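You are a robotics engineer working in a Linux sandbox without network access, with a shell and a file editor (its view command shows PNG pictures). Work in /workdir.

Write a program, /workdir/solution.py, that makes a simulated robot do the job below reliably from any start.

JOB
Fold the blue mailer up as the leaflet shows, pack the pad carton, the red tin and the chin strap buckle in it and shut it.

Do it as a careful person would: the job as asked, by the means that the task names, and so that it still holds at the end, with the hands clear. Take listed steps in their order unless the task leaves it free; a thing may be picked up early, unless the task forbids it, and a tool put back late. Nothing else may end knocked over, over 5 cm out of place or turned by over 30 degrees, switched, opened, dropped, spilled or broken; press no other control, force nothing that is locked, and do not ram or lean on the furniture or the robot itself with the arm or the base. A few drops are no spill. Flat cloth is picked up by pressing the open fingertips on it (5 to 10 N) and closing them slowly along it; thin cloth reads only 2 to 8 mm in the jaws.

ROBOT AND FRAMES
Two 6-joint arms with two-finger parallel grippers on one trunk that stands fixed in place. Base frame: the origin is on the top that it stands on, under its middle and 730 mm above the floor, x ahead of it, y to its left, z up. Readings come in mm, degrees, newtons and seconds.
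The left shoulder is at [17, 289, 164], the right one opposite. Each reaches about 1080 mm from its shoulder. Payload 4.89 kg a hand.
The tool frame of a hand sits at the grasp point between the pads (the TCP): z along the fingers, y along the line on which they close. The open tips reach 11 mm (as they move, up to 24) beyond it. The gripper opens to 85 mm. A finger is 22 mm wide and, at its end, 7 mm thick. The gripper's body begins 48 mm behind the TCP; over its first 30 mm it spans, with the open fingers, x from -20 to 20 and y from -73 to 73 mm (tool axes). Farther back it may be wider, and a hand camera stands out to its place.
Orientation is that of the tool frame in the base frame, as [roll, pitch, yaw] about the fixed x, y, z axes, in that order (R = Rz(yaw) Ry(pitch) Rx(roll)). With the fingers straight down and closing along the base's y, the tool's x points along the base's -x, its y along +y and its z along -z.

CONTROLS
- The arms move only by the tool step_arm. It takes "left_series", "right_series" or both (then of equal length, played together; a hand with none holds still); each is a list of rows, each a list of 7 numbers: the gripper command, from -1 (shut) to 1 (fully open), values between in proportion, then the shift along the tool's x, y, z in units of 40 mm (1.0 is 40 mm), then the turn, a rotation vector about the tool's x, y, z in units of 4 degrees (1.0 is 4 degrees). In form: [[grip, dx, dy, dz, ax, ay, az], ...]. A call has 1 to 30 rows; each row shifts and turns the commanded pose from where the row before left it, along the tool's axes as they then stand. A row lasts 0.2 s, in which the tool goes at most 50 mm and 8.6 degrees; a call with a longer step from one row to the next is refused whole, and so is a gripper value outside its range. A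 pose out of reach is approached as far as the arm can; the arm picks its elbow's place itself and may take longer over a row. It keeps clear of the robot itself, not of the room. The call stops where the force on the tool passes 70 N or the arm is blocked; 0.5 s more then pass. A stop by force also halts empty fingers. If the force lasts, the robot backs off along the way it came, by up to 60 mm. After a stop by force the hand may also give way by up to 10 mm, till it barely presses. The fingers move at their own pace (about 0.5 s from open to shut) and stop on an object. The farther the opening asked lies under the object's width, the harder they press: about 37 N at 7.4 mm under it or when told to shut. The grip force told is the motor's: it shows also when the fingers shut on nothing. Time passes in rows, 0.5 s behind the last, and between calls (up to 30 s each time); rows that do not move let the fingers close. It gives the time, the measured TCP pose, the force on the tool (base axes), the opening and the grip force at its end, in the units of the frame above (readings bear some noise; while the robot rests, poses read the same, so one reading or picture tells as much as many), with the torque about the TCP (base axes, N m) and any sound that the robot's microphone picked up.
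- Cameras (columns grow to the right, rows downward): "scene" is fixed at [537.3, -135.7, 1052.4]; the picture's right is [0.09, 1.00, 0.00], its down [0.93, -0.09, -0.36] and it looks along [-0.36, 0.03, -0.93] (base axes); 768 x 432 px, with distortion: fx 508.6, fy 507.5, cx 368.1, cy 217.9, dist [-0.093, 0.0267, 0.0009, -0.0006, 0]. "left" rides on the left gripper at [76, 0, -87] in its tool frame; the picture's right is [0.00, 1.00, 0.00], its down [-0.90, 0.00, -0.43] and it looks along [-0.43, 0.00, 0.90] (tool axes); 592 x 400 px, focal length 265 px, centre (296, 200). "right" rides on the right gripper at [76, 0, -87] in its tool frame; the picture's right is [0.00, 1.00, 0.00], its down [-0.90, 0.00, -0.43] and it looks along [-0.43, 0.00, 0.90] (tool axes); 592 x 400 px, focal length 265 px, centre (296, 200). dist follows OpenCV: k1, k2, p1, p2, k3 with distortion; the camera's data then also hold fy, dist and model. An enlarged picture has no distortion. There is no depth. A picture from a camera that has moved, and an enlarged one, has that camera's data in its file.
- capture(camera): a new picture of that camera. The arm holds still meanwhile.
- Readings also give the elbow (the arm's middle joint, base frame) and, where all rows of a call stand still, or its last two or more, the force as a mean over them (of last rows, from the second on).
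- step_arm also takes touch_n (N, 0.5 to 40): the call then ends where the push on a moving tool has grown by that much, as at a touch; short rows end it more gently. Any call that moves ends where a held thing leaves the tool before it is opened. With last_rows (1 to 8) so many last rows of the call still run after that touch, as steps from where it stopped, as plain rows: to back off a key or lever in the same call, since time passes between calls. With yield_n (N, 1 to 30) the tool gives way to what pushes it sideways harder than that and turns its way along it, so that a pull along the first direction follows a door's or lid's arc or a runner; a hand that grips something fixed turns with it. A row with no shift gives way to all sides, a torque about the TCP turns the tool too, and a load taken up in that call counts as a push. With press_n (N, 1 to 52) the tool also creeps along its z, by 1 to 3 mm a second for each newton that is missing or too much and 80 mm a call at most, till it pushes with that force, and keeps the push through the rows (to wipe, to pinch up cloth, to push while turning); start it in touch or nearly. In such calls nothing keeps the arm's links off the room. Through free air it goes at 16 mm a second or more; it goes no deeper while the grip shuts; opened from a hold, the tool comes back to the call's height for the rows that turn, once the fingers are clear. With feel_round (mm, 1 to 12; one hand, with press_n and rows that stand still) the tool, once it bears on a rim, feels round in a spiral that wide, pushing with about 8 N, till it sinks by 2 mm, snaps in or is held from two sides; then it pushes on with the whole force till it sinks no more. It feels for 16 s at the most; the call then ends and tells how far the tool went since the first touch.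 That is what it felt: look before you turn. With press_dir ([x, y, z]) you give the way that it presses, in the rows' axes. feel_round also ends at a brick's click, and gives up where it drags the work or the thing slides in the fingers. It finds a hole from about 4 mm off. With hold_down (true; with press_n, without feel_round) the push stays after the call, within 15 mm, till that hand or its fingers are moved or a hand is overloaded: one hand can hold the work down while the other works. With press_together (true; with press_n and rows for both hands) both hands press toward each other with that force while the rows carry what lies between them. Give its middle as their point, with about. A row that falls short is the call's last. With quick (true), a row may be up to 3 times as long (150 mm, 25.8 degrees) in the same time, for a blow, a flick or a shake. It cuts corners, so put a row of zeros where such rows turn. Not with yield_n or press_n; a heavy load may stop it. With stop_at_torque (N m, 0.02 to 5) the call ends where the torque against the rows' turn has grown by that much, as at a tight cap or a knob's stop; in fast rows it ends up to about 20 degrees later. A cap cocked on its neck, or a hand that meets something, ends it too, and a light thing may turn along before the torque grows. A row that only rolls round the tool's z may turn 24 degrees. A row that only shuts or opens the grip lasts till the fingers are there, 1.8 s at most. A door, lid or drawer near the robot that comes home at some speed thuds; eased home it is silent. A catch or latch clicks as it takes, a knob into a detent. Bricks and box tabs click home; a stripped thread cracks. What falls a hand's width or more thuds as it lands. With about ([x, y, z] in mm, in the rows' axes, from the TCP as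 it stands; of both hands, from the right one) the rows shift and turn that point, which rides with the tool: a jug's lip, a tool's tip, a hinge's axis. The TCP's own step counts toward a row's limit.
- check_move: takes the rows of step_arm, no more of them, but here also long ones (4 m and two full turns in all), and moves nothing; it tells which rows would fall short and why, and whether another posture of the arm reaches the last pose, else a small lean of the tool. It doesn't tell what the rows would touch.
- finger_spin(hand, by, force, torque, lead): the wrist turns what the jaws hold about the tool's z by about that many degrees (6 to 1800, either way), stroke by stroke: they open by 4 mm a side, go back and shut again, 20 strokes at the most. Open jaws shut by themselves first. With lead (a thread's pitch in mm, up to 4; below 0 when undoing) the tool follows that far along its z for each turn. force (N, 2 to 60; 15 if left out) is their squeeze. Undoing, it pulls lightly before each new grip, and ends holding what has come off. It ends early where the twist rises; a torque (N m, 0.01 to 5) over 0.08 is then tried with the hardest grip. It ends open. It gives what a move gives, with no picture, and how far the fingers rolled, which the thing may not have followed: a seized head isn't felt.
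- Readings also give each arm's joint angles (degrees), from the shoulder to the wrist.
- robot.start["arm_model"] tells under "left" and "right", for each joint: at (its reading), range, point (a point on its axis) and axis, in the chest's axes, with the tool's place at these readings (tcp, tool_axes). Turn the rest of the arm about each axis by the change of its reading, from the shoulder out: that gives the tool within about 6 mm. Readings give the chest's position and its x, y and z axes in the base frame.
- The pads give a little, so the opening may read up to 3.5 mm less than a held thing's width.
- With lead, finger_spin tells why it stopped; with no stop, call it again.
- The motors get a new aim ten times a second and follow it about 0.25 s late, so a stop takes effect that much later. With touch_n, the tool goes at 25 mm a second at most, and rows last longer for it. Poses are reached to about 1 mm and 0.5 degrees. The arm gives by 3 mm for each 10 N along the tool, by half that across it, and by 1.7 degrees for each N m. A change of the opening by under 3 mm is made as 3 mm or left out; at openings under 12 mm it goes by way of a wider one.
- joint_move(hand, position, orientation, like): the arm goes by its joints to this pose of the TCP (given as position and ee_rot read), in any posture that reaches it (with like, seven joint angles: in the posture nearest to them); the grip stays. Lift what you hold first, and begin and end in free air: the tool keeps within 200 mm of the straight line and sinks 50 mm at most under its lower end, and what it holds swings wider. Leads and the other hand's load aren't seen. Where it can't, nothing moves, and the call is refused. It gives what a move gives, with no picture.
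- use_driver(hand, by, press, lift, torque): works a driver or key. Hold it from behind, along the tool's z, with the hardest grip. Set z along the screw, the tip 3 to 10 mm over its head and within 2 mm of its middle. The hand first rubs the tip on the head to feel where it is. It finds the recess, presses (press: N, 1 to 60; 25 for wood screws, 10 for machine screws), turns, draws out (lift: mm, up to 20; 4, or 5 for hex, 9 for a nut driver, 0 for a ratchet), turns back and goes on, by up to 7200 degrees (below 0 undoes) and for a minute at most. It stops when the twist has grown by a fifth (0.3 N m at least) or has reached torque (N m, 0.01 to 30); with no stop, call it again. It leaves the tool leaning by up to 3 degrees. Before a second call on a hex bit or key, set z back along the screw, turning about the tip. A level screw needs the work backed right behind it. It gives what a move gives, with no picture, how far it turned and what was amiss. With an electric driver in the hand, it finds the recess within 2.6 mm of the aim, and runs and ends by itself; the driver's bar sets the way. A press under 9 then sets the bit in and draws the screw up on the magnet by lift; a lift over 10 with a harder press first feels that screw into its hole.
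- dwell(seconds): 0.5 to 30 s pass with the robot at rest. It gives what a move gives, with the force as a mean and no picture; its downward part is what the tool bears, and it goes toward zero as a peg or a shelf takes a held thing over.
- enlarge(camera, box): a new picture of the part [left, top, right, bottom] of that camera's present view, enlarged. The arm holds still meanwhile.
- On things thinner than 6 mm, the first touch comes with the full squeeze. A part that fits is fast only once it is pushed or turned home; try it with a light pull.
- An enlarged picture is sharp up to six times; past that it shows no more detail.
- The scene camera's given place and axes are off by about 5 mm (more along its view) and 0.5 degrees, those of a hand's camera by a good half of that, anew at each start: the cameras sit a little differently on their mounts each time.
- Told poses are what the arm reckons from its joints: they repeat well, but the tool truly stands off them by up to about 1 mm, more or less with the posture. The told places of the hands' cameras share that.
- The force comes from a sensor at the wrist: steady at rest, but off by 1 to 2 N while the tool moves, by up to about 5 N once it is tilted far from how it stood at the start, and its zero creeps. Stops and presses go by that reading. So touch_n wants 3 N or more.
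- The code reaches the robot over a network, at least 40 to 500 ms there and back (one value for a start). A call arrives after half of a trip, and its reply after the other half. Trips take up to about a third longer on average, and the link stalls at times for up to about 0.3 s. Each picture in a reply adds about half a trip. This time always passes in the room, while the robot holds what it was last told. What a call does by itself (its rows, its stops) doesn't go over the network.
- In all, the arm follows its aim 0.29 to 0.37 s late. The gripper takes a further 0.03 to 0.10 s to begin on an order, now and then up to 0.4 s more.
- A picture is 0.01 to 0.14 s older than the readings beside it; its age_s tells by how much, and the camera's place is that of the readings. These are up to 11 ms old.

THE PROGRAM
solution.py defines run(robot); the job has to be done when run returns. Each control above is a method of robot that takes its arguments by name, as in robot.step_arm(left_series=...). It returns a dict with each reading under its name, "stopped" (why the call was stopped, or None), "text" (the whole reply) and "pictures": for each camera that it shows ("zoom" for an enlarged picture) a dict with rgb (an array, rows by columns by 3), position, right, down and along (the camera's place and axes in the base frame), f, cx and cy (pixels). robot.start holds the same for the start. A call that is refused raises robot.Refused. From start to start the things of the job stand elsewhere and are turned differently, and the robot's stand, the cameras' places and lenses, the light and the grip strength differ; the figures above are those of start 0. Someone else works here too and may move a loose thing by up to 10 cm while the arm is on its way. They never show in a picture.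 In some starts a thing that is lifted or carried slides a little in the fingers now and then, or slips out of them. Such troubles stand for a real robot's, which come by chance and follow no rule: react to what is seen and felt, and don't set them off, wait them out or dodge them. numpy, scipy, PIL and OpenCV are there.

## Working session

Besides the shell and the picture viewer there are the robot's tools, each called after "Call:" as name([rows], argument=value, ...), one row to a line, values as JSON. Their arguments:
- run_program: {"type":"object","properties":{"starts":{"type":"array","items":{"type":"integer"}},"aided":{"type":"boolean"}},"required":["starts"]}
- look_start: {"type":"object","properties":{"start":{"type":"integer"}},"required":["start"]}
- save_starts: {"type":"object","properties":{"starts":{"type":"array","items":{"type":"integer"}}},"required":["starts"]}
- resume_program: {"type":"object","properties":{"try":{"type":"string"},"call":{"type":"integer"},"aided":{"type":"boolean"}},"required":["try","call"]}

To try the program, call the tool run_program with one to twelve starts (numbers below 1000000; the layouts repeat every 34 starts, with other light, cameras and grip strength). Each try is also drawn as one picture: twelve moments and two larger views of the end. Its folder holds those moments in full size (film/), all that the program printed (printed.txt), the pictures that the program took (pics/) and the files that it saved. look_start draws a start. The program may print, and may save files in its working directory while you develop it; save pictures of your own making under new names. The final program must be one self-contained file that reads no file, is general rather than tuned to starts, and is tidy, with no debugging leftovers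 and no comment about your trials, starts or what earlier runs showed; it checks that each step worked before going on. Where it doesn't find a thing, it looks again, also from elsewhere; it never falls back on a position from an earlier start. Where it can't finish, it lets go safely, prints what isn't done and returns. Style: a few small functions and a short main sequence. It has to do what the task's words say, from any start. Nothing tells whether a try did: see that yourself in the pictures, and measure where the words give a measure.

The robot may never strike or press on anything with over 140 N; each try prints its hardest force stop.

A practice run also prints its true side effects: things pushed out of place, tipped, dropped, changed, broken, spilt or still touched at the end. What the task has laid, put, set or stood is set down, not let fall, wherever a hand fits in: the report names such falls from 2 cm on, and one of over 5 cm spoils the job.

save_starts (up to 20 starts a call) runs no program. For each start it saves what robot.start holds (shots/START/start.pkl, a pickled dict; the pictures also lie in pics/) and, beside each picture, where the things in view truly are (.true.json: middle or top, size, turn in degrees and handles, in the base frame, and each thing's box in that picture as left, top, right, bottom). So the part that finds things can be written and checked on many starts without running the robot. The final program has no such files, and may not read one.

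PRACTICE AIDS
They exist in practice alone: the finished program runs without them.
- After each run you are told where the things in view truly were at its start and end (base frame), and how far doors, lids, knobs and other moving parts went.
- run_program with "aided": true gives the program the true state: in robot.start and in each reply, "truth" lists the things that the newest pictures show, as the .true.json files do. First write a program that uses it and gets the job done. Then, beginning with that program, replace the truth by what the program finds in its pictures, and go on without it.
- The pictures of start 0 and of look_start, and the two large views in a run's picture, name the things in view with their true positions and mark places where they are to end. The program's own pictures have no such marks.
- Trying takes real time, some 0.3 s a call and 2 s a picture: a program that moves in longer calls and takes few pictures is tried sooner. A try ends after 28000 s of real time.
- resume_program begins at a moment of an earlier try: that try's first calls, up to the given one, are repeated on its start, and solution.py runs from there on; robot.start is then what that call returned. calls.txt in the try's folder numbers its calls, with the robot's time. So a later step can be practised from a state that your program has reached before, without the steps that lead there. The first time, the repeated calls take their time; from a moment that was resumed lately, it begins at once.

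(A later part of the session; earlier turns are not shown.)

```bash
cd /workdir; sed -n 900,1431p solution.py
```

```text
        look(arms, box, hand)
    raise_side(arms, box, side)
    box.angles = {**box.angles, **parts(ROLL, side, 48)}
    roll_side(arms, box, side)
    for v, newtons in ((0, 18), (-22, 28), (15, 28)):
        press_ridge(arms, box, side, v, newtons)
        if arms.clicks >= clicks + 2:
            break


# ---- Handling the items

LIFT = A([0, 0, 24, 0, 0])
WALL_TOP = 66


class Item:
    """A thing to pack: its size, that of its plain body, its colour as a whole and one that it shows somewhere,
    its slot in the box (x, y, x when pushed aside) and how far under its width the fingers may be told to close."""

    def __init__(self, name, length, width, body=None, colour=None, mark=None, slot=None, squeeze=16):
        self.name, self.length, self.width, self.body, self.colour, self.mark = name, length, width, body, colour, mark
        self.slot, self.squeeze, self.round = slot, squeeze, length == width
        self.c, self.z, self.yaw, self.tried, self.seen, self.slipped = np.zeros(2), 0, 0, [], False, False

    def hand(self):
        return HANDS[int(self.c[1] < -60)]

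    def outline(self, centre, yaw, size=None):
        corners = [(cos(a), sin(a), 0) for a in range(0, 360, 20)] if self.round else [(1, 1, 0), (-1, 1, 0), (-1, -1, 0), (1, -1, 0)]
        return A(corners) * (size or (self.length, self.width, 0)) / 2 @ rot(Z, yaw).T + [*centre[:2], 0]


def around(centre, reach):
    """An area of the table: x from, to, y from, to."""
    return np.repeat(centre[:2], 2) + reach * A([-1, 1, -1, 1])


def locate(box, item, view, area, level):
    """Score, place and yaw of an item's best match within an area and on a level.
    A match without the mark counts less, except where an item that has slipped may lie tumbled over."""
    def find(area, z, step, shape, yaws, ring):
        points = grid(area[0] - 72, area[1] + 72, area[2] - 72, area[3] + 72, z, step)
        (shade, seen), (marks, _) = (view.plan(getattr(view, colour), points) for colour in (item.colour, item.mark))
        within = np.pad(seen[72 // step:-72 // step, 72 // step:-72 // step], 72 // step)
        near = lambda place, reach: np.linalg.norm(points[..., :2] - place, axis=2) < reach
        tumbled = item.slipped * (near(box.stand(), 200) | near(item.c, 120))
        weight = np.clip(cv2.blur(marks * seen, (60 // step,) * 2) / .008 + tumbled, .45, 1) * within
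        floor = seen & (points[..., 0] > box.edge)
        shade[floor] += (.5 - shade[floor]) * shade[floor].sum() / (floor.sum() + 1)
        return match(np.where(seen, shade, .5), points, lambda yaw: [shape(yaw)], [0] if item.round else yaws, ring, weight)
    def silhouette(yaw):
        foot = item.outline((x, y), yaw, item.body)
        return np.vstack([foot, view.shadow(foot + (level + item.body[2]) * Z, level)]) - [x, y, 0]
    _, (x, y), yaw = find(area, level + 8, 4, lambda yaw: item.outline((0, 0), yaw), range(0, 180, 15), 14)
    return find(around((x, y), 20), level, 1, silhouette, yaw + np.r_[-20:21:1.5, 70:111:1.5], 6)


def grip(pose, gap=0):
    """The waypoint for a pose: x, y, height of the item's foot, the camera's heading, the hand's lean that way."""
    x, y, z, heading, tilt = pose
    way = rot(Z, heading) @ X
    return A([x, y, z + 4.5 + 11 * sin(abs(tilt))]), lean(way, tilt, way), gap


def pose_of(point):
    """The pose of a waypoint."""
    (x, y, z), R, _ = point
    heading = np.degrees(np.arctan2(R[1, 0], R[0, 0]))
    tilt = np.degrees(np.arcsin(-R[:, 2] @ rot(Z, heading) @ X))
    return A([x, y, z - 4.5 - 11 * sin(abs(tilt)), heading, tilt])


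def swing(hand, *poses):
    """The poses on a way that curves round the arm's own foot."""
    x0, y0, _ = SHOULDER[hand]
    def polar(x, y, z, heading, tilt):
        angle = np.degrees(np.arctan2(y - y0, x - x0))
        return angle, np.hypot(x - x0, y - y0), z, wrap(heading - angle, -150 * SIGN[hand]), tilt
    steps = [polar(*poses[0])]
    for pose in poses[1:]:
        n = 2 + int(np.max(np.abs(np.subtract(polar(*pose), steps[-1])) / [8, 40, 40, 14, 14]))
        steps += list(np.linspace(steps[-1], polar(*pose), n)[1:])
    return [A([x0 + r * cos(a), y0 + r * sin(a), z, a + turn, tilt]) for a, r, z, turn, tilt in steps]


def balls(*rods):
    """Centres and radii of balls strung along rods (end, end, radius)."""
    return np.vstack([np.column_stack([np.linspace(a, b, 9), [radius] * 9]) for a, b, radius in rods])


def apart(a, b):
    return (cdist(a[:, :3], b[:, :3]) - a[:, 3:] - b[:, 3]).min()


VICE = balls(([-55, 378, 216], [115, 378, 216], 10), ([-20, 460, 230], [80, 460, 230], 50),
             ([-35, 465, 285], [85, 465, 285], 35), ([-35, 465, 285], [-35, 620, 285], 35))


def elbow_room(hand, point, edge, standing=np.zeros((1, 4))):
    """How far (mm) the arm at a waypoint keeps from itself, its joints' ends, the pole, the wall, the vice and what stands.
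    The vice is taken as near as it can be, so a lack of room there counts less."""
    (tip, R, _), sign, shoulder = point, SIGN[hand], SHOULDER[hand]
    wrist, ahead = tip - 260 * R[:, 2], rot(Z, bearing(hand, tip, R)) @ X
    across = np.cross(ahead, Z) * sign
    link = unit(np.cross(across, R[:, 2])) * sign
    out, up = (wrist - 100 * link - shoulder) @ np.column_stack([ahead, Z])
    bend = np.degrees(np.arccos(np.clip((out ** 2 + up ** 2 - 425 ** 2 - 392 ** 2) / (2 * 425 * 392), -1, 1)))
    rise = np.degrees(np.arctan2(out, up) - np.arctan2(392 * sin(bend), 425 + 392 * cos(bend)))
    elbow = shoulder + 425 * (ahead * sin(rise) + Z * cos(rise))
    roll = np.degrees(np.arctan2(R[:, 1] @ link, -R[:, 0] @ link))
    on = lambda x, y, z: tip + R @ A([x, y, z])
    near = balls((shoulder - 150 * Z, shoulder, 95), (shoulder, shoulder + 150 * across, 84),
                 (shoulder + 138 * across, elbow + 138 * across, 86))
    far = balls((wrist - 100 * link - 162 * across, wrist - 100 * link - 70 * across, 42), (wrist - 20 * link, wrist + 40 * link, 42),
                (wrist, on(0, 0, -123), 40), (on(0, -50, -86), on(0, 50, -86), 28), (on(0, -25, -12), on(0, 25, -12), 21),
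                (on(40, 0, -138), on(78, 0, -110), 21), (on(-48, 0, -148), on(-48, 0, -128), 20))
    room = balls((0 * Z, 70 * Z, 60), (0 * Z, 400 * Z, 25), ([-100, -170, 100], [-100, 170, 100], 10))
    vice = apart(far, VICE + [edge, 0, 0, 0])
    behind = min(elbow[0], (elbow + 150 * across)[0]) - 85 - (edge - 700)
    jaws = balls((on(0, -45, -45), on(0, 45, -45), 22), (on(-25, 0, -5), on(25, 0, -5), 26))
    return min(apart(near, far[18:]), apart(far, room), max(vice, vice / 4), apart(np.vstack([far[27:], jaws]), standing),
               behind, 6 * (159 - bend), 5 * (bend - 15), 3 * (170 - abs(roll)))


def slack(hand, pose, box):
    return elbow_room(hand, grip(pose), box.edge, box.standing)


def gate(hand, edge):
    """The pose beside the folding place by which a hand leaves for its side of the table and returns."""
    return A([edge - 150, 85, 120, 198, 15] if hand == 'left' else [edge - 75, -215, 120, 198, 15])


def porch(hand, edge):
    """Where a hand comes down to the gate's height with its elbow clear of the wall."""
    return gate(hand, edge) + A([60, -60, 0, 0, 0]) * (hand == 'right')


def backed(pose, mm):
    _, R, _ = grip(pose)
    return pose - [*(R[:, 2] * mm), 0, 0]


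def holds(item):
    """Poses and widths by which to take an item, the best first and by one end last, without those that failed twice."""
    turns = range(0, 360, 20) if item.round else (0, 180, 90, 270)
    found = [(A([*item.c, item.z, item.yaw + turn, tilt]), item.length if turn % 180 else item.width)
             for tilt in (15, 25, 35, -35, -45) for turn in turns]
    ends = [(pose - [*rot(Z, pose[3]) @ X * (item.length - width) * .6, 0, 0], width) for pose, width in found if pose[4] == -45]
    found = sorted(found, key=lambda hold: abs(hold[0][4]) + 40 * (hold[1] > item.width)) + ends
    return [(pose, width) for pose, width in found if sum(np.abs(wrap(pose - old)).max() < 8 for old in item.tried) < 2]


def finger_room(pose, width, others):
    """How far the open fingers keep from other items."""
    tip, R, _ = grip(pose)
    fingers = [tip + side * R[:, 1] * (width / 2 + 12) + along * rot(Z, pose[3]) @ X for side in (-1, 1) for along in (-11, 0, 20)]
    gaps = [-cv2.pointPolygonTest(o.outline(o.c, o.yaw)[:, :2].astype('f4'), tuple(f[:2]), True) for o in others for f in fingers]
    return 2 * min(gaps, default=99)


def free_floor(shapes):
    """Gives a function that tells how far an outline keeps from these outlines, seen from above."""
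    cell = lambda points: np.clip(np.round(points[:, :2] / 4 + [75, 190]).astype(np.int32), 0, [249, 379])
    free = np.ones((380, 250), np.uint8)
    for shape in shapes:
        cv2.fillPoly(free, [cell(shape)], 0)
    far = np.minimum(cv2.distanceTransform(free, cv2.DIST_L2, 5).T, 99) * 4
    return lambda outline: far[tuple(cell(np.vstack([outline, (outline + np.roll(outline, 1, 0)) / 2])).T)].min()


def best(options, rating, enough):
    """The first option that is rated well enough, or else the best one; with its rating."""
    rated = [(-99, 1, None)]
    for option in options:
        rated.append((rating(option), -len(rated), option))
        if rated[-1][0] >= enough:
            break
    return max(rated)[::2]


def roomiest(hand, box, points, enough):
    return best(points, lambda point: elbow_room(hand, point, box.edge), enough)[1]


def way_slack(hand, box, *poses):
    return min(slack(hand, pose, box) for pose in swing(hand, *poses))


def access(hand, box, pose):
    """The slack in a pose and on the way from it to the gate."""
    there = slack(hand, pose, box)
    return there if there < -20 else way_slack(hand, box, pose, backed(pose, 90), gate(hand, box.edge))


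def choose_rest(item, pose, width, others, far, box, packing):
    """Where to set a held item down: out of the way, or else where it can be gripped anew for packing."""
    hand, near = item.hand(), free_floor([o.outline(o.c, o.yaw) for o in others])
    turns = range(0, 360, 60) if item.round else (0, 180) if width == item.width else (90, 270)
    def rating(to):
        outline = item.outline(to, item.yaw + to[3] - pose[3])
        if far(outline) < 16 or near(outline) < 36 or outline[:, 0].max() > box.edge - 15 or slack(hand, to, box) < 7:
            return -99
        if packing and all(access(hand, box, A([*to[:3], to[3] + turn, 15])) < 12 for turn in turns):
            return -99
        return min(way_slack(hand, box, pose + LIFT, to + LIFT), access(hand, box, to))
    options = [A([x, y * SIGN[hand], 0, pose[3] + turn, pose[4]])
               for x in np.arange(box.edge - 55, 5, -20) for y in range(140, 461, 20) for turn in range(-150, 181, 30)]
    aim = gate(hand, box.edge) if packing else pose
    options.sort(key=lambda to: np.hypot(*(to - aim)[:2]) + abs(to[3] - pose[3]) / 2)
    return best(options, rating, min(7, slack(hand, pose + LIFT, box) - 2))


def choose_hold(item, others, far, box, packing):
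    """A hold that the arm can reach, and the place of rest that it leads to: none if it leads straight into the box."""
    points = rim_points(box)[::5]
    box.standing = np.vstack([np.insert(points[points[:, 2] > item.z + 20], 3, 2, axis=1), [0, 0, 0, 0]])
    rating = lambda hold: min(finger_room(*hold, others), access(item.hand(), box, hold[0]))
    ranked = sorted([(min(rating(hold), 7), hold) for hold in holds(item)], key=lambda rated: -rated[0])
    for room, (pose, width) in ranked:
        if packing and room > 3 and pose[4] == 15 and width == item.width:
            return pose, width, None
    for room, (pose, width) in ranked[:8]:
        way, to = choose_rest(item, pose, width, others, far, box, packing)
        if way > min(room, 5) - 4 and room > -14:
            return pose, width, to
    raise Failed(f'the {item.name} is out of reach')


def follow(arms, hand, gap, *poses, **options):
    return arms.go(hand, *[grip(pose, gap) for pose in swing(hand, *poses)], **options)


def go_home(arms, box, hand, pose):
    follow(arms, hand, arms.gap[hand], pose, gate(hand, box.edge), porch(hand, box.edge))


def find_item(box, item, views, area, least=.42):
    score, place, yaw = max((locate(box, item, view, area, item.z) for view in views), key=lambda found: found[0])
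    item.seen = score > least
    if item.seen:
        item.c, item.yaw = place, yaw
    return item.seen


def spot(arms, box, hand, item, centre):
    return find_item(box, item, [picture(arms, hand)], around(centre, 120))


def search(arms, box, item, views):
    """Finds an item anywhere on the table, in the pictures given or else in new ones from other places."""
    for again in range(3):
        if find_item(box, item, survey(arms, again + 1) if again else views, (-30, box.edge, -530, 530)):
            return
    raise Failed(f'the {item.name} is nowhere to be seen')


def find_again(arms, box, item):
    """Finds an item on top of a side wall, if the views from both hands agree on that, or else on the table."""
    views, item.z = [look(arms, box, hand) for hand in HANDS], 0
    for side in (-1, 1):
        scores, places, yaws = zip(*(locate(box, item, view, around(box.c + box.R @ X * side * 90, 20), WALL_TOP) for view in views))
        if min(scores) > .4 and np.linalg.norm(places[0] - places[1]) < 8:
            item.c, item.z, item.yaw = places[0], WALL_TOP, yaws[0]
            return
    search(arms, box, item, views + survey(arms, 1))


def take(arms, box, item, hand, pose, width):
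    """Looks at an item again from close by and grips it; gives the pose, or None if the plan has to be made anew."""
    gap, was = min(width + 24, 85), (item.c, item.yaw)
    stand_off(arms, other(hand))
    travel(arms, hand, grip(porch(hand, box.edge), gap), HIGH)
    follow(arms, hand, gap, porch(hand, box.edge), gate(hand, box.edge), backed(pose, 90), backed(pose, 90))
    if not spot(arms, box, hand, item, item.c):
        return None
    shift, turn = item.c - was[0], 0 if item.round else wrap(2 * (item.yaw - was[1])) / 2
    if np.hypot(*shift) > 12 or abs(turn) > 12:
        return None
    pose = pose + [*shift, 0, turn, 0]
    arms.go(hand, grip(backed(pose, 70), gap), grip(backed(pose, 32), gap), mm=20)
    if not arms.go(hand, grip(pose, gap), mm=5, touch_n=6):
        arms.go(hand, *[grip(pose, min(width + 13, 85))] * 3, *[grip(pose, width - item.squeeze)] * 3)
        if arms.squeezing(hand) and -12 < arms.opening(hand) - width < 4:
            arms.laden.add(hand)
            item.z = 0
            return pose
    arms.go(hand, *[arms.here(hand, gap=gap)] * 2, grip(backed(pose, 90), gap), mm=20)


def carry(arms, item, hand, *poses):
    """Carries the held item along the poses; tells whether it is still in the fingers."""
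    follow(arms, hand, arms.gap[hand], *poses, mm=30)
    arms.sync(hand)
    if not arms.squeezing(hand):
        print(f'The {item.name} has slipped from the fingers.')
        item.slipped = True
        arms.laden.discard(hand)
    return hand in arms.laden


def set_down(arms, item, hand, play, *poses):
    """Carries the held item along the poses and lowers it at the last till it touches; tells whether it got there."""
    to = poses[-1]
    arrived = carry(arms, item, hand, *poses[:-1], to + LIFT)
    if arrived:
        arms.go(hand, grip(to - LIFT / 6, arms.gap[hand]), mm=2, touch_n=5)
        arms.go(hand, *[arms.here(hand, Z * .5, min(arms.opening(hand) + play, 85))] * 3)
    arms.laden.discard(hand)
    arms.go(hand, *[grip(backed(to, mm), arms.gap[hand]) for mm in (30, 90, 90)], mm=20)
    return arrived


def push_aside(arms, box, hand, item):
    """Pushes an item towards a side wall, to make room for the next. The lean keeps the wrist off the lid."""
    u, v, end = item.slot
    side, behind = np.sign(end - u), item.width / 2 + 7.5
    at = lambda u, aside: box.at([u, v, 11], lean(aside * side * X - Y, 15 * np.hypot(1, aside), -Y))
    start = at(u - side * (behind + 7), .6)
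    arms.go(hand, *[drawn_back(start, mm) for mm in (90, 90, 25)], mm=20)
    if not arms.go(hand, start, mm=5, touch_n=6):
        arms.go(hand, at(end - side * behind, .1), start, mm=8)
    arms.go(hand, drawn_back(start, 90), mm=20)


def put_in(arms, box, item, hand, pose):
    """Sets an item down where the hand fits into the box and pushes it to its place; tells whether it shows there."""
    inside = lambda u, v, z: A([*(box.c + box.R @ [u, v, 0])[:2], z, box.yaw - 90, 15])
    u, v, end = item.slot
    way = pose, backed(pose, 90), gate(hand, box.edge), inside(box.side(hand) * 135, -15, 100), inside(u, 0, 95)
    if not (carry(arms, item, hand, *way) and set_down(arms, item, hand, 8, way[-1], inside(u, v, 3))):
        return False
    if end != u:
        push_aside(arms, box, hand, item)
    return find_item(box, item, [look(arms, box, hand)], around(inside((u + end) / 2, v, 0), 40), .25)


def handle(arms, box, item, others, far, packing):
    """One go at moving an item: out of the way, or into the box. Tells whether it was seen afterwards."""
    hand = item.hand()
    pose, width, to = choose_hold(item, others, far, box, packing)
    item.tried.append(pose)
    held = take(arms, box, item, hand, pose, width)
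    if held is not None and to is None:
        return put_in(arms, box, item, hand, held)
    if held is not None:
        set_down(arms, item, hand, 20, held, held + LIFT, to)
        spot(arms, box, hand, item, to)
    go_home(arms, box, hand, backed(pose if held is None else to, 90))
    return item.seen and not item.z


def move_item(arms, box, item, others, far, packing):
    """Handles an item and finds it again, whatever happens."""
    if not attempt(arms, handle, box, item, others, far, packing):
        persist(arms, find_again, box, item)


def clear_way(arms, box, items):
    """Moves the items out of the area that the blank sweeps on its way to the folding place."""
    start, end = box.c[:2], box.stand()
    far = free_floor([shape for t in np.linspace(0, 1, 6) for shape in outlines(start + t * (end - start), box.yaw, {})] +
                     [shape for yaw in np.arange(box.yaw, -73, -5) for shape in outlines(end, yaw, {'front': 85})])
    for _ in range(12):
        in_way = [item for item in items if far(item.outline(item.c, item.yaw)) < 10]
        if not in_way:
            return
        move_item(arms, box, in_way[0], [item for item in items if item is not in_way[0]], far, False)
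    raise Failed('the way for the mailer is not clear')


def make_room(arms, box, item):
    """Brings the box to its place; or aside, if the item lies so close to a side wall there that no hand fits in between."""
    u, v = (item.c - box.stand()) @ box.R[:2, :2]
    settle(arms, box, 70 * np.sign(u) if abs(u) < 180 and abs(v) < 80 and not item.z else 0)


def pack(arms, box, item, others):
    for _ in range(12):
        persist(arms, make_room, box, item)
        move_item(arms, box, item, others, free_floor([Item('box', 330, 260).outline(box.c, box.yaw)]), True)
        if (np.abs((item.c - box.c[:2]) @ box.R[:2, :2]) < [88, 55]).all() and not item.z:
            return
    raise Failed(f'the {item.name} is not in the box')


# ---- Shutting the lid

def lid_point(lid, tuck=0, reach=0, off=0):
    """A point of the tuck, by the lid's angle from upright, the tuck's own and the way along and off it."""
    way = lambda angle: Z * cos(angle) - Y * sin(angle)
    return A([0, 58.3, 63.8]) + 110.8 * way(lid) + reach * way(lid + tuck) + off * way(lid + tuck - 90)


def present(arms, box, side):
    """One hand turns a side of the box to the other hand and holds the box there."""
    hand = box.hand(side)
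    stand_off(arms, hand)
    turn_box(arms, box, other(hand), box.stand(lid=True), -58 if side > 0 else -128)
    arms.press(other(hand), -Z, 8, *[arms.here(other(hand))] * 5, hold_down=True)
    look(arms, box, hand)


def fold_tuck(arms, box, side):
    """Takes the tuck by its end and turns it over."""
    hand = box.hand(side)
    def at(angle, gap=0):
        return box.at(lid_point(-2, angle, 21) + side * 52 * X, rot(X, angle - 2) @ tool(-side * X * cos(18) - Z * sin(18), Z), gap)
    present(arms, box, side)
    travel(arms, hand, drawn_back(at(0, 30), 70), 240)
    arms.go(hand, at(0, 30), mm=20)
    arms.go(hand, at(0), at(0))
    arms.go(hand, *[at(a) for a in range(10, 121, 10)], deg=5)
    arms.wait(3)
    arms.go(hand, *[at(a) for a in range(110, 69, -10)], deg=5)
    arms.go(hand, *[at(70, 25)] * 3, drawn_back(at(70, 25), 110), mm=20)


def fold_wing(arms, box, side):
    """Sweeps a wing round with one finger and squeezes it against the lid, which the other backs."""
    hand, R = box.hand(side), tool(-side * X * cos(30) - Z * sin(30), Z)
    def at(out, ahead, gap=50):
        """The waypoint by the leading finger's pad, measured from the wing's crease."""
        return box.at(A([side * (82.4 + out), 60.5 - ahead + gap / 2, 120]) - 11 * R[:, 0], R, gap)
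    arc = lambda a: at(40 * cos(a) + 1.5 * sin(a), 40 * sin(a) - 7.5 * (a < 90) - 1.5 * cos(a))
    present(arms, box, side)
    travel(arms, hand, at(36, -22), HIGH)
    arms.go(hand, *[arc(a) for a in (0, 15, 30, 45, 60, 70, 85, 95, 110, 125)], at(-42, 33, 38), mm=6)
    arms.go(hand, *[at(-42, 19, 20.5)] * 3)
    arms.wait(4)
    arms.go(hand, at(-42, 33, 38), at(-42, 33, 38), arc(125), arc(110), at(15, 40), above(at(20, 40), 200), mm=12)


def shut_lid(arms, box, side):
    """One finger pushes the lid down while the other leads the tuck in behind the front wall."""
    hand, R = box.hand(side), tool(-Z, side * X)
    def at(lid, tuck, behind, clear=0):
        rear, front = lid_point(lid, 0, -behind, 1.5), lid_point(lid, tuck, 28, 1.5)
        return box.at((rear + front) / 2 + side * 15 * X, tool(np.cross(X, front - rear), side * X), np.linalg.norm(front - rear) + clear)
    top = lambda lid: box.at(lid_point(lid, 0, -20, 1.5) + side * 15 * X - 25 * Y, R, 50)
    for wing in (-1, 1):
        if box.seen['wing', wing] < 86:
            fold_wing(arms, box, wing)
    stand_off(arms, hand)
    if abs(box.yaw + 76) > 5:
        turn_box(arms, box, other(hand), box.stand(lid=True), -76)
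    look(arms, box, other(hand))
    hold(arms, other(hand), box.at([-side * 98, -15, 70], lean(-side * X, 18, -side * X)), 35)
    look(arms, box, hand)
    if min(box.seen['wing', wing] for wing in (-1, 1)) < 86:
        raise Failed('a wing stands out')
    travel(arms, hand, drawn_back(at(-2, 67, 12, 14), 25), 240)
    arms.go(hand, drawn_back(at(-2, 67, 12, 14), 3), mm=6)
    way = ((5, 70, 12), (15, 72, 14), (30, 80, 18), (42, 92, 22), (52, 106, 26), (58, 114, 28), (64, 112, 26), (69, 107, 23), (73, 101, 20))
    box.angles = {**box.angles, 'lid': 13}
    if arms.go(hand, *[at(*p) for p in way], top(73), top(80), top(87), mm=5, deg=4, touch_n=14):
        raise Failed('the lid meets something')
    press_lid(arms, box, side)


def level_wall(arms, box, side):
    """Presses the top of a side wall level, which sets its tabs deep in their slots."""
    stand_off(arms, other(box.hand(side)))
    press_ridge(arms, box, side, 0, 25)


def press_lid(arms, box, side):
    """Presses on the lid's front edge and feels that it has come down between the side walls."""
    hand = box.hand(side)
    travel(arms, hand, box.at([side * 15, -42, 76], tool(-Z, side * X)), 110)
    for newtons in (6, 12):
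        arms.press(hand, -Z, newtons, *[arms.here(hand)] * 10)
    if arms.tip(hand)[2] > 65:
        raise Failed('the lid stands proud')
    leave(arms, hand, 15 * Z, 70 * Z)


# ---- The job

def find_things(arms, box, items):
    for again in range(3):
        views = survey(arms, again)
        find_blank(box, views)
        agrees = fit(box, views, list(arms.mount.values()))
        if agrees.sum() > max(.45 * len(agrees), 100):
            box.place(box.c, wrap(box.yaw, 90))
            box.edge = find_edge(views)
            return [search(arms, box, item, views) for item in items]
        for mount in arms.mount.values():
            mount[:] = 0
    raise Failed('the mailer is nowhere to be seen')


def fold(arms, box, action, side, angles):
    """Makes a fold, again if need be, till pictures show the creases at these angles."""
    for _ in range(4):
        attempt(arms, action, box, side)
        if persist(arms, folded, box, box.hand(side), angles):
            return
    raise Failed('the fold does not show')


def run(robot):
    arms, box = Arms(robot), Box()
    items = [Item('pad carton', 80, 48, (80, 48, 17), 'white', 'orange', (22, 0, 49), squeeze=5),
             Item('red tin', 44, 44, (44, 44, 17), 'red', 'red', (-25, 25, -52)),
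             Item('chin strap buckle', 67, 37, (62, 30, 13), 'black', 'orange', (-11, -8, -11))]
    steps = [('finding the things', find_things, items),
             ('clearing the way', clear_way, items),
             ('raising the front wall', fold, raise_front, -1, {'front': 84, **pair('front ear', -9)}),
             ('raising the back wall', fold, raise_back, 1, {'back': 89, **pair('back ear', -19)}),
             *[('turning ears in', fold, fold_ears, side, {'front': 76, 'back': 79, **parts(EARS, side, 84)}) for side in (1, -1)],
             ('rolling the right wall in', fold, fold_side, 1, {'front': 88, 'back': 88, **parts(EARS + ROLL, 1, 90)}),
             ('rolling the left wall in', fold, fold_side, -1, {'front': 90, 'back': 90, 'lid': -1, **parts(EARS + ROLL, -1, 90)}),
             *[(f'packing the {item.name}', pack, item, items[i + 1:]) for i, item in enumerate(items)],
             ('folding a wing', fold, fold_wing, -1, {('wing', -1): 91}),
             ('folding the tuck', fold, fold_tuck, 1, {'tuck': 67}),
             ('folding a wing', fold, fold_wing, 1, {('wing', 1): 91}),
             ('shutting the lid', fold, shut_lid, 1, {'front': 90, 'lid': 90, 'tuck': 90, **pair('wing', 90)}),
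             *[('levelling a side wall', level_wall, side) for side in (-1, 1)],
             ('pressing the lid home', press_lid, 1)]
    for i, (name, step, *arguments) in enumerate(steps):
        try:
            step(arms, box, *arguments)
        except (Failed, robot.Refused) as error:
            recover(arms, box)
            print(f'Stopped: {error}. Not done:', ', '.join(name for name, *_ in steps[i:]))
            return
    for hand in HANDS:
        stand_off(arms, hand)
    print('The mailer is folded, packed and shut.')
```

Call:
run_program(starts=[547,548,549,550,551,552,554,556,557,558,559,560])

```text
start 547: the program ran to its end; ended at 1032 s after 420 calls; force stops 0; side effects: none; picture: runs/107_start547/film.png
truly, at the start (base frame, mm): blue mailer middle [253.0, -30.0, 2.0], turned 91.0 degrees; pad carton middle [-5.0, -256.0, 9.0], turned 95.0 degrees; blue mailer inside top [249.0, -31.0, 3.0], turned 91.0 degrees; red tin middle [170.0, 230.0, 9.0], turned -98.0 degrees; chin strap buckle middle [241.0, 331.0, 8.0], turned -136.0 degrees; vice screw bar middle [380.0, 528.0, 216.0], turned to -0.0 degrees (shut 0.0, open 200.0); vice jaw middle [380.0, 602.0, 240.0], slid to -0.0 (shut 0.0, open 80.0); blue mailer front wall middle [341.0, -28.0, 2.0], turned to -0.0 degrees (shut 90.0, open 0.0); blue mailer left front ear middle [342.0, -143.0, 2.0], turned to -0.0 degrees (shut 90.0, open 0.0); sanding block middle [710.0, 728.0, 185.0], turned -6.0 degrees; blue mailer right front ear middle [337.0, 87.0, 2.0], turned to -0.0 degrees (shut 90.0, open 0.0); blue mailer left outer wall middle [256.0, -155.0, 2.0], turned to -0.0 degrees (shut 90.0, open 0.0); blue mailer left wall top middle [257.0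, -190.0, 2.0], turned to 0.0 degrees (shut 90.0, open 0.0); blue mailer left inner wall middle [258.0, -224.0, 2.0], turned to 0.0 degrees (shut 90.0, open 0.0); blue mailer right outer wall middle [250.0, 95.0, 2.0], turned to -0.0 degrees (shut 90.0, open 0.0)
truly, at the end (base frame, mm): blue mailer middle [262.0, -51.0, 2.0], turned -76.0 degrees; pad carton middle [278.0, -99.0, 12.0], turned -160.0 degrees; blue mailer inside top [266.0, -50.0, 3.0], turned -76.0 degrees; red tin middle [267.0, 10.0, 12.0], turned -158.0 degrees; chin strap buckle middle [248.0, -35.0, 11.0], turned 17.0 degrees; vice screw bar middle [380.0, 528.0, 216.0], turned to -0.0 degrees (shut 0.0, open 200.0); blue mailer right wall top middle [284.0, -139.0, 64.0], turned to 93.1 degrees (shut 90.0, open 0.0); vice jaw middle [380.0, 602.0, 240.0], slid to -0.0 (shut 0.0, open 80.0); blue mailer right outer wall middle [284.0, -142.0, 33.0], turned to 89.6 degrees (shut 90.0, open 0.0); blue mailer right lid wing middle [283.0, -130.0, 39.0], turned to 91.2 degrees (shut 90.0, open 0.0); blue mailer right inner wall middle [283.0, -135.0, 33.0], turned to 86.3 degrees (shut 90.0, open 0.0); blue mailer right front ear middle [253.0, -146.0, 32.0], turned to 89.5 degrees (shut 90.0, open 0.0); blue mailer lid middle [262.0, -51.0, 62.0], turned to 91.5 degrees (shut 90.0, open 0.0); blue mailer back wall middle [316.0, -38.0, 33.0], turned to 90.9 degrees (shut 90.0, open 0.0); blue mailer left wall top middle [240.0, 36.0, 64.0], turned to 91.8 degrees (shut 90.0, open 0.0); blue mailer tuck flap middle [209.0, -64.0, 32.0], turned to 88.1 degrees (shut 90.0, open 0.0)
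truly, parts that move: vice screw bar turns from 0 (shut) to 200 (open) degrees: -0 at the start, -0 to -0 on the way, -0 at the end; vice jaw slides from 0 (shut) to 80 (open) mm: -0 at the start, -0 to -0 on the way, -0 at the end; blue mailer front wall turns from 90 (shut) to 0 (open) degrees: -0 at the start, -0 to 145 on the way, 89.3 at the end; blue mailer left front ear turns from 90 (shut) to 0 (open) degrees: -0 at the start, -23.6 to 142.8 on the way, 89.5 at the end; blue mailer right front ear turns from 90 (shut) to 0 (open) degrees: -0 at the start, -23.6 to 146.6 on the way, 89.5 at the end; blue mailer left outer wall turns from 90 (shut) to 0 (open) degrees: -0 at the start, -0 to 90.4 on the way, 89.6 at the end; blue mailer left wall top turns from 90 (shut) to 0 (open) degrees: 0 at the start, -0.7 to 99.5 on the way, 91.8 at the end; blue mailer left inner wall turns from 90 (shut) to 0 (open) degrees: 0 at the start, 0 to 110 on the way, 87.5 at the end
The mailer is folded, packed and shut.

start 548: the program ran to its end; ended at 980 s after 405 calls; force stops 0; side effects: none; picture: runs/107_start548/film.png
truly, at the start (base frame, mm): blue mailer middle [232.0, 57.0, 2.0], turned 78.0 degrees; pad carton middle [59.0, -234.0, 9.0], turned -86.0 degrees; blue mailer inside top [228.0, 58.0, 3.0], turned 78.0 degrees; red tin middle [330.0, 318.0, 9.0], turned 106.0 degrees; chin strap buckle middle [129.0, 293.0, 8.0], turned -42.0 degrees; vice screw bar middle [430.0, 478.0, 216.0], turned to -0.0 degrees (shut 0.0, open 200.0); vice jaw middle [430.0, 552.0, 240.0], slid to -0.0 (shut 0.0, open 80.0); blue mailer front wall middle [318.0, 39.0, 2.0], turned to 0.0 degrees (shut 90.0, open 0.0); blue mailer right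 front ear middle [340.0, 152.0, 2.0], turned to -0.0 degrees (shut 90.0, open 0.0); blue mailer left front ear middle [293.0, -73.0, 2.0], turned to -0.0 degrees (shut 90.0, open 0.0); blue mailer right outer wall middle [258.0, 179.0, 2.0], turned to -0.0 degrees (shut 90.0, open 0.0); blue mailer left outer wall middle [206.0, -65.0, 2.0], turned to -0.0 degrees (shut 90.0, open 0.0); blue mailer right wall top middle [265.0, 214.0, 2.0], turned to 0.0 degrees (shut 90.0, open 0.0); blue mailer left wall top middle [199.0, -99.0, 2.0], turned to 0.0 degrees (shut 90.0, open 0.0); sanding block middle [760.0, 678.0, 185.0], turned -6.0 degrees; blue mailer right inner wall middle [272.0, 247.0, 2.0], turned to 0.0 degrees (shut 90.0, open 0.0)
truly, at the end (base frame, mm): blue mailer middle [311.0, -51.0, 2.0], turned -76.0 degrees; pad carton middle [322.0, -102.0, 12.0], turned 17.0 degrees; blue mailer inside top [314.0, -50.0, 3.0], turned -76.0 degrees; red tin middle [319.0, 8.0, 12.0], turned 57.0 degrees; chin strap buckle middle [298.0, -44.0, 11.0], turned 14.0 degrees; vice screw bar middle [430.0, 478.0, 216.0], turned to -0.0 degrees (shut 0.0, open 200.0); vice jaw middle [430.0, 552.0, 240.0], slid to -0.0 (shut 0.0, open 80.0); blue mailer right wall top middle [333.0, -138.0, 64.0], turned to 93.6 degrees (shut 90.0, open 0.0); blue mailer right outer wall middle [333.0, -141.0, 33.0], turned to 89.6 degrees (shut 90.0, open 0.0); blue mailer right lid wing middle [332.0, -129.0, 39.0], turned to 91.6 degrees (shut 90.0, open 0.0); blue mailer right inner wall middle [332.0, -134.0, 33.0], turned to 85.8 degrees (shut 90.0, open 0.0); blue mailer right front ear middle [302.0, -146.0, 32.0], turned to 89.5 degrees (shut 90.0, open 0.0); blue mailer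 lid middle [311.0, -51.0, 62.0], turned to 91.5 degrees (shut 90.0, open 0.0); blue mailer back wall middle [365.0, -37.0, 33.0], turned to 90.9 degrees (shut 90.0, open 0.0); blue mailer left wall top middle [289.0, 37.0, 65.0], turned to 90.5 degrees (shut 90.0, open 0.0); blue mailer tuck flap middle [258.0, -64.0, 32.0], turned to 88.1 degrees (shut 90.0, open 0.0)
truly, parts that move: vice screw bar turns from 0 (shut) to 200 (open) degrees: -0 at the start, -0 to -0 on the way, -0 at the end; vice jaw slides from 0 (shut) to 80 (open) mm: -0 at the start, -0 to -0 on the way, -0 at the end; blue mailer front wall turns from 90 (shut) to 0 (open) degrees: 0 at the start, 0 to 146.5 on the way, 89.4 at the end; blue mailer right front ear turns from 90 (shut) to 0 (open) degrees: -0 at the start, -27.9 to 146.2 on the way, 89.5 at the end; blue mailer left front ear turns from 90 (shut) to 0 (open) degrees: -0 at the start, -27.9 to 145 on the way, 89.5 at the end; blue mailer right outer wall turns from 90 (shut) to 0 (open) degrees: -0 at the start, -0 to 90.5 on the way, 89.6 at the end; blue mailer left outer wall turns from 90 (shut) to 0 (open) degrees: -0 at the start, -0 to 90.4 on the way, 89.6 at the end; blue mailer right wall top turns from 90 (shut) to 0 (open) degrees: 0 at the start, 0 to 98 on the way, 93.6 at the end
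The mailer is folded, packed and shut.

start 549: the program ran to its end; ended at 1226 s after 451 calls; force stops 0; side effects: none; picture: runs/107_start549/film.png
truly, at the start (base frame, mm): blue mailer middle [225.0, 10.0, 2.0], turned 103.0 degrees; pad carton middle [142.0, -269.0, 9.0], turned 165.0 degrees; blue mailer inside top [221.0, 9.0, 3.0], turned 103.0 degrees; red tin middle [64.0, 159.0, 9.0], turned 12.0 degrees; chin strap buckle middle [267.0, 283.0, 8.0], turned -141.0 degrees; vice screw bar middle [380.0, 528.0, 216.0], turned to -0.0 degrees (shut 0.0, open 200.0); vice jaw middle [380.0, 602.0, 240.0], slid to -0.0 (shut 0.0, open 80.0); sanding block middle [710.0, 728.0, 185.0], turned -6.0 degrees; blue mailer left front ear middle [336.0, -82.0, 2.0], turned to -0.0 degrees (shut 90.0, open 0.0); blue mailer front wall middle [311.0, 30.0, 2.0], turned to 0.0 degrees (shut 90.0, open 0.0); blue mailer left inner wall middle [269.0, -179.0, 2.0], turned to 0.0 degrees (shut 90.0, open 0.0); blue mailer left wall top middle [261.0, -146.0, 2.0], turned to 0.0 degrees (shut 90.0, open 0.0); blue mailer left outer wall middle [253.0, -112.0, 2.0], turned to -0.0 degrees (shut 90.0, open 0.0)
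truly, at the end (base frame, mm): blue mailer middle [261.0, -51.0, 2.0], turned -76.0 degrees; pad carton middle [273.0, -102.0, 12.0], turned 18.0 degrees; blue mailer inside top [265.0, -50.0, 3.0], turned -76.0 degrees; red tin middle [269.0, 9.0, 12.0], turned -160.0 degrees; chin strap buckle middle [248.0, -38.0, 11.0], turned 15.0 degrees; vice screw bar middle [380.0, 528.0, 216.0], turned to -0.0 degrees (shut 0.0, open 200.0); blue mailer right wall top middle [282.0, -138.0, 64.0], turned to 91.1 degrees (shut 90.0, open 0.0); vice jaw middle [380.0, 602.0, 240.0], slid to -0.0 (shut 0.0, open 80.0); blue mailer right outer wall middle [283.0, -141.0, 33.0], turned to 89.6 degrees (shut 90.0, open 0.0); blue mailer right lid wing middle [281.0, -130.0, 39.0], turned to 91.0 degrees (shut 90.0, open 0.0); blue mailer right inner wall middle [281.0, -135.0, 33.0], turned to 88.2 degrees (shut 90.0, open 0.0); blue mailer right front ear middle [251.0, -146.0, 32.0], turned to 89.5 degrees (shut 90.0, open 0.0); blue mailer lid middle [261.0, -50.0, 62.0], turned to 91.5 degrees (shut 90.0, open 0.0); blue mailer back wall middle [315.0, -37.0, 33.0], turned to 90.9 degrees (shut 90.0, open 0.0); blue mailer left wall top middle [239.0, 37.0, 64.0], turned to 92.6 degrees (shut 90.0, open 0.0); blue mailer tuck flap middle [208.0, -63.0, 32.0], turned to 88.1 degrees (shut 90.0, open 0.0)
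truly, parts that move: vice screw bar turns from 0 (shut) to 200 (open) degrees: -0 at the start, -0 to -0 on the way, -0 at the end; vice jaw slides from 0 (shut) to 80 (open) mm: -0 at the start, -0 to -0 on the way, -0 at the end; blue mailer left front ear turns from 90 (shut) to 0 (open) degrees: -0 at the start, -24 to 143.8 on the way, 89.5 at the end; blue mailer front wall turns from 90 (shut) to 0 (open) degrees: 0 at the start, 0 to 145.1 on the way, 89.3 at the end; blue mailer left inner wall turns from 90 (shut) to 0 (open) degrees: 0 at the start, 0 to 107.6 on the way, 86.7 at the end; blue mailer left wall top turns from 90 (shut) to 0 (open) degrees: 0 at the start, -0.8 to 99.4 on the way, 92.6 at the end; blue mailer left outer wall turns from 90 (shut) to 0 (open) degrees: -0 at the start, -0 to 90.4 on the way, 89.6 at the end; blue mailer right front ear turns from 90 (shut) to 0 (open) degrees: -0 at the start, -24 to 144.3 on the way, 89.5 at the end
The mailer is folded, packed and shut.

start 550: the program ran to its end; ended at 1111 s after 447 calls; force stops 0; side effects: none; picture: runs/107_start550/film.png
truly, at the start (base frame, mm): blue mailer middle [264.0, 57.0, 2.0], turned 92.0 degrees; pad carton middle [83.0, -261.0, 9.0], turned 36.0 degrees; blue mailer inside top [260.0, 57.0, 3.0], turned 92.0 degrees; red tin middle [129.0, 285.0, 9.0], turned 4.0 degrees; chin strap buckle middle [63.0, 272.0, 8.0], turned -91.0 degrees; vice screw bar middle [380.0, 528.0, 216.0], turned to -0.0 degrees (shut 0.0, open 200.0); vice jaw middle [380.0, 602.0, 240.0], slid to -0.0 (shut 0.0, open 80.0); blue mailer left front ear middle [354.0, -55.0, 2.0], turned to -0.0 degrees (shut 90.0, open 0.0); blue mailer front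 wall middle [352.0, 60.0, 2.0], turned to -0.0 degrees (shut 90.0, open 0.0); blue mailer left outer wall middle [268.0, -68.0, 2.0], turned to -0.0 degrees (shut 90.0, open 0.0); blue mailer left wall top middle [269.0, -102.0, 2.0], turned to 0.0 degrees (shut 90.0, open 0.0); blue mailer left inner wall middle [270.0, -137.0, 2.0], turned to 0.0 degrees (shut 90.0, open 0.0); blue mailer right front ear middle [347.0, 175.0, 2.0], turned to -0.0 degrees (shut 90.0, open 0.0); blue mailer right inner wall middle [258.0, 251.0, 2.0], turned to 0.0 degrees (shut 90.0, open 0.0); blue mailer left back ear middle [181.0, -60.0, 2.0], turned to 0.0 degrees (shut 90.0, open 0.0); blue mailer right outer wall middle [260.0, 182.0, 2.0], turned to -0.0 degrees (shut 90.0, open 0.0)
truly, at the end (base frame, mm): blue mailer middle [262.0, -51.0, 2.0], turned -76.0 degrees; pad carton middle [280.0, -97.0, 12.0], turned -159.0 degrees; blue mailer inside top [266.0, -50.0, 3.0], turned -76.0 degrees; red tin middle [271.0, 12.0, 12.0], turned 167.0 degrees; chin strap buckle middle [251.0, -41.0, 11.0], turned -164.0 degrees; blue mailer right wall top middle [284.0, -139.0, 64.0], turned to 91.9 degrees (shut 90.0, open 0.0); vice jaw middle [380.0, 602.0, 240.0], slid to -0.0 (shut 0.0, open 80.0); blue mailer right outer wall middle [285.0, -142.0, 33.0], turned to 89.6 degrees (shut 90.0, open 0.0); blue mailer right lid wing middle [283.0, -130.0, 39.0], turned to 91.4 degrees (shut 90.0, open 0.0); blue mailer right inner wall middle [283.0, -135.0, 33.0], turned to 87.5 degrees (shut 90.0, open 0.0); blue mailer right front ear middle [253.0, -146.0, 32.0], turned to 89.5 degrees (shut 90.0, open 0.0); blue mailer lid middle [263.0, -51.0, 62.0], turned to 91.5 degrees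 (shut 90.0, open 0.0); blue mailer back wall middle [317.0, -38.0, 33.0], turned to 90.9 degrees (shut 90.0, open 0.0); blue mailer left wall top middle [241.0, 36.0, 64.0], turned to 92.5 degrees (shut 90.0, open 0.0); blue mailer tuck flap middle [210.0, -64.0, 32.0], turned to 88.1 degrees (shut 90.0, open 0.0); blue mailer front wall middle [207.0, -65.0, 33.0], turned to 89.3 degrees (shut 90.0, open 0.0)
truly, parts that move: vice screw bar turns from 0 (shut) to 200 (open) degrees: -0 at the start, -0 to -0 on the way, -0 at the end; vice jaw slides from 0 (shut) to 80 (open) mm: -0 at the start, -0 to -0 on the way, -0 at the end; blue mailer left front ear turns from 90 (shut) to 0 (open) degrees: -0 at the start, -24.1 to 143.7 on the way, 89.5 at the end; blue mailer front wall turns from 90 (shut) to 0 (open) degrees: -0 at the start, -0 to 145.2 on the way, 89.3 at the end; blue mailer left outer wall turns from 90 (shut) to 0 (open) degrees: -0 at the start, -0 to 90.4 on the way, 89.6 at the end; blue mailer left wall top turns from 90 (shut) to 0 (open) degrees: 0 at the start, -0.7 to 99.5 on the way, 92.5 at the end; blue mailer left inner wall turns from 90 (shut) to 0 (open) degrees: 0 at the start, 0 to 110 on the way, 86.8 at the end; blue mailer right front ear turns from 90 (shut) to 0 (open) degrees: -0 at the start, -24.1 to 148.3 on the way, 89.5 at the end
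The mailer is folded, packed and shut.

start 551: the program ran to its end; ended at 1004 s after 429 calls; force stops 0; side effects: none; picture: runs/107_start551/film.png
truly, at the start (base frame, mm): blue mailer middle [163.0, -19.0, 2.0], turned 77.0 degrees; pad carton middle [116.0, -305.0, 9.0], turned 159.0 degrees; blue mailer inside top [159.0, -18.0, 3.0], turned 77.0 degrees; red tin middle [106.0, 224.0, 9.0], turned 50.0 degrees; chin strap buckle middle [332.0, 166.0, 8.0], turned 38.0 degrees; vice screw bar middle [380.0, 528.0, 216.0], turned to -0.0 degrees (shut 0.0, open 200.0); vice jaw middle [380.0, 602.0, 240.0], slid to -0.0 (shut 0.0, open 80.0); blue mailer right front ear middle [274.0, 73.0, 2.0], turned to -0.0 degrees (shut 90.0, open 0.0); blue mailer right inner wall middle [208.0, 170.0, 2.0], turned to 0.0 degrees (shut 90.0, open 0.0)
truly, at the end (base frame, mm): blue mailer middle [259.0, -53.0, 2.0], turned -76.0 degrees; pad carton middle [271.0, -104.0, 12.0], turned 18.0 degrees; blue mailer inside top [263.0, -52.0, 3.0], turned -76.0 degrees; red tin middle [267.0, 7.0, 12.0], turned -19.0 degrees; chin strap buckle middle [249.0, -43.0, 11.0], turned 14.0 degrees; blue mailer right wall top middle [280.0, -140.0, 64.0], turned to 92.9 degrees (shut 90.0, open 0.0); blue mailer right outer wall middle [281.0, -143.0, 33.0], turned to 89.6 degrees (shut 90.0, open 0.0); blue mailer right lid wing middle [279.0, -132.0, 39.0], turned to 90.8 degrees (shut 90.0, open 0.0); blue mailer right inner wall middle [279.0, -136.0, 33.0], turned to 86.5 degrees (shut 90.0, open 0.0); blue mailer right front ear middle [249.0, -148.0, 32.0], turned to 89.5 degrees (shut 90.0, open 0.0); blue mailer lid middle [259.0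, -52.0, 62.0], turned to 91.5 degrees (shut 90.0, open 0.0); blue mailer back wall middle [313.0, -39.0, 33.0], turned to 90.9 degrees (shut 90.0, open 0.0); blue mailer left wall top middle [237.0, 35.0, 64.0], turned to 92.2 degrees (shut 90.0, open 0.0); blue mailer tuck flap middle [207.0, -65.0, 32.0], turned to 88.1 degrees (shut 90.0, open 0.0); blue mailer front wall middle [204.0, -66.0, 33.0], turned to 89.4 degrees (shut 90.0, open 0.0); blue mailer left outer wall middle [237.0, 38.0, 33.0], turned to 89.6 degrees (shut 90.0, open 0.0)
truly, parts that move: vice screw bar turns from 0 (shut) to 200 (open) degrees: -0 at the start, -0 to -0 on the way, -0 at the end; vice jaw slides from 0 (shut) to 80 (open) mm: -0 at the start, -0 to -0 on the way, -0 at the end; blue mailer right front ear turns from 90 (shut) to 0 (open) degrees: -0 at the start, -27.7 to 145.1 on the way, 89.5 at the end; blue mailer right inner wall turns from 90 (shut) to 0 (open) degrees: 0 at the start, 0 to 109.6 on the way, 86.5 at the end; blue mailer right wall top turns from 90 (shut) to 0 (open) degrees: 0 at the start, 0 to 98.9 on the way, 92.9 at the end; blue mailer right outer wall turns from 90 (shut) to 0 (open) degrees: -0 at the start, -0 to 90.4 on the way, 89.6 at the end; blue mailer right back ear turns from 90 (shut) to 0 (open) degrees: 0 at the start, -44.1 to 146.8 on the way, 89.5 at the end; blue mailer front wall turns from 90 (shut) to 0 (open) degrees: 0 at the start, 0 to 146.4 on the way, 89.4 at the end
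The mailer is folded, packed and shut.

start 552: the program ran to its end; ended at 1145 s after 484 calls; force stops 0; side effects: none; picture: runs/107_start552/film.png
truly, at the start (base frame, mm): blue mailer middle [234.0, -94.0, 2.0], turned 53.0 degrees; pad carton middle [316.0, -286.0, 9.0], turned 25.0 degrees; blue mailer inside top [231.0, -92.0, 3.0], turned 53.0 degrees; red tin middle [160.0, 318.0, 9.0], turned 46.0 degrees; chin strap buckle middle [163.0, 222.0, 8.0], turned -164.0 degrees; vice screw bar middle [430.0, 478.0, 216.0], turned to -0.0 degrees (shut 0.0, open 200.0); vice jaw middle [430.0, 552.0, 240.0], slid to -0.0 (shut 0.0, open 80.0); blue mailer right inner wall middle [350.0, 62.0, 2.0], turned to 0.0 degrees (shut 90.0, open 0.0)
truly, at the end (base frame, mm): blue mailer middle [309.0, -52.0, 2.0], turned -76.0 degrees; pad carton middle [323.0, -102.0, 12.0], turned -162.0 degrees; blue mailer inside top [313.0, -51.0, 3.0], turned -76.0 degrees; red tin middle [318.0, 9.0, 12.0], turned -153.0 degrees; chin strap buckle middle [299.0, -42.0, 11.0], turned 14.0 degrees; vice screw bar middle [430.0, 478.0, 216.0], turned to -0.0 degrees (shut 0.0, open 200.0); vice jaw middle [430.0, 552.0, 240.0], slid to -0.0 (shut 0.0, open 80.0); blue mailer right wall top middle [330.0, -140.0, 64.0], turned to 93.2 degrees (shut 90.0, open 0.0); blue mailer right outer wall middle [331.0, -143.0, 33.0], turned to 89.6 degrees (shut 90.0, open 0.0); blue mailer right lid wing middle [330.0, -131.0, 39.0], turned to 91.5 degrees (shut 90.0, open 0.0); blue mailer right inner wall middle [330.0, -136.0, 33.0], turned to 86.2 degrees (shut 90.0, open 0.0); blue mailer right front ear middle [300.0, -147.0, 32.0], turned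 to 89.5 degrees (shut 90.0, open 0.0); blue mailer lid middle [310.0, -52.0, 62.0], turned to 91.5 degrees (shut 90.0, open 0.0); blue mailer back wall middle [364.0, -39.0, 33.0], turned to 90.9 degrees (shut 90.0, open 0.0); blue mailer left wall top middle [288.0, 35.0, 65.0], turned to 90.0 degrees (shut 90.0, open 0.0); blue mailer tuck flap middle [257.0, -65.0, 32.0], turned to 88.1 degrees (shut 90.0, open 0.0)
truly, parts that move: vice screw bar turns from 0 (shut) to 200 (open) degrees: -0 at the start, -0 to -0 on the way, -0 at the end; vice jaw slides from 0 (shut) to 80 (open) mm: -0 at the start, -0 to -0 on the way, -0 at the end; blue mailer right inner wall turns from 90 (shut) to 0 (open) degrees: 0 at the start, 0 to 109.4 on the way, 86.2 at the end; blue mailer front wall turns from 90 (shut) to 0 (open) degrees: 0 at the start, 0 to 146.9 on the way, 89.3 at the end; blue mailer left front ear turns from 90 (shut) to 0 (open) degrees: -0 at the start, -27.9 to 145.1 on the way, 89.5 at the end; blue mailer right wall top turns from 90 (shut) to 0 (open) degrees: 0 at the start, 0 to 98.7 on the way, 93.2 at the end; blue mailer right back ear turns from 90 (shut) to 0 (open) degrees: 0 at the start, -38.6 to 145.9 on the way, 89.5 at the end; blue mailer right outer wall turns from 90 (shut) to 0 (open) degrees: -0 at the start, -0 to 90.4 on the way, 89.6 at the end
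The red tin has slipped from the fingers.
The mailer is folded, packed and shut.

start 554: the program ran to its end; ended at 1216 s after 457 calls; force stops 0; side effects: none; picture: runs/107_start554/film.png
truly, at the start (base frame, mm): blue mailer middle [255.0, -20.0, 2.0], turned 103.0 degrees; pad carton middle [239.0, -368.0, 9.0], turned 171.0 degrees; blue mailer inside top [251.0, -21.0, 3.0], turned 103.0 degrees; vice screw bar middle [430.0, 428.0, 216.0], turned to -0.0 degrees (shut 0.0, open 200.0); vice jaw middle [430.0, 502.0, 240.0], slid to -0.0 (shut 0.0, open 80.0); sanding block middle [760.0, 628.0, 185.0], turned -6.0 degrees
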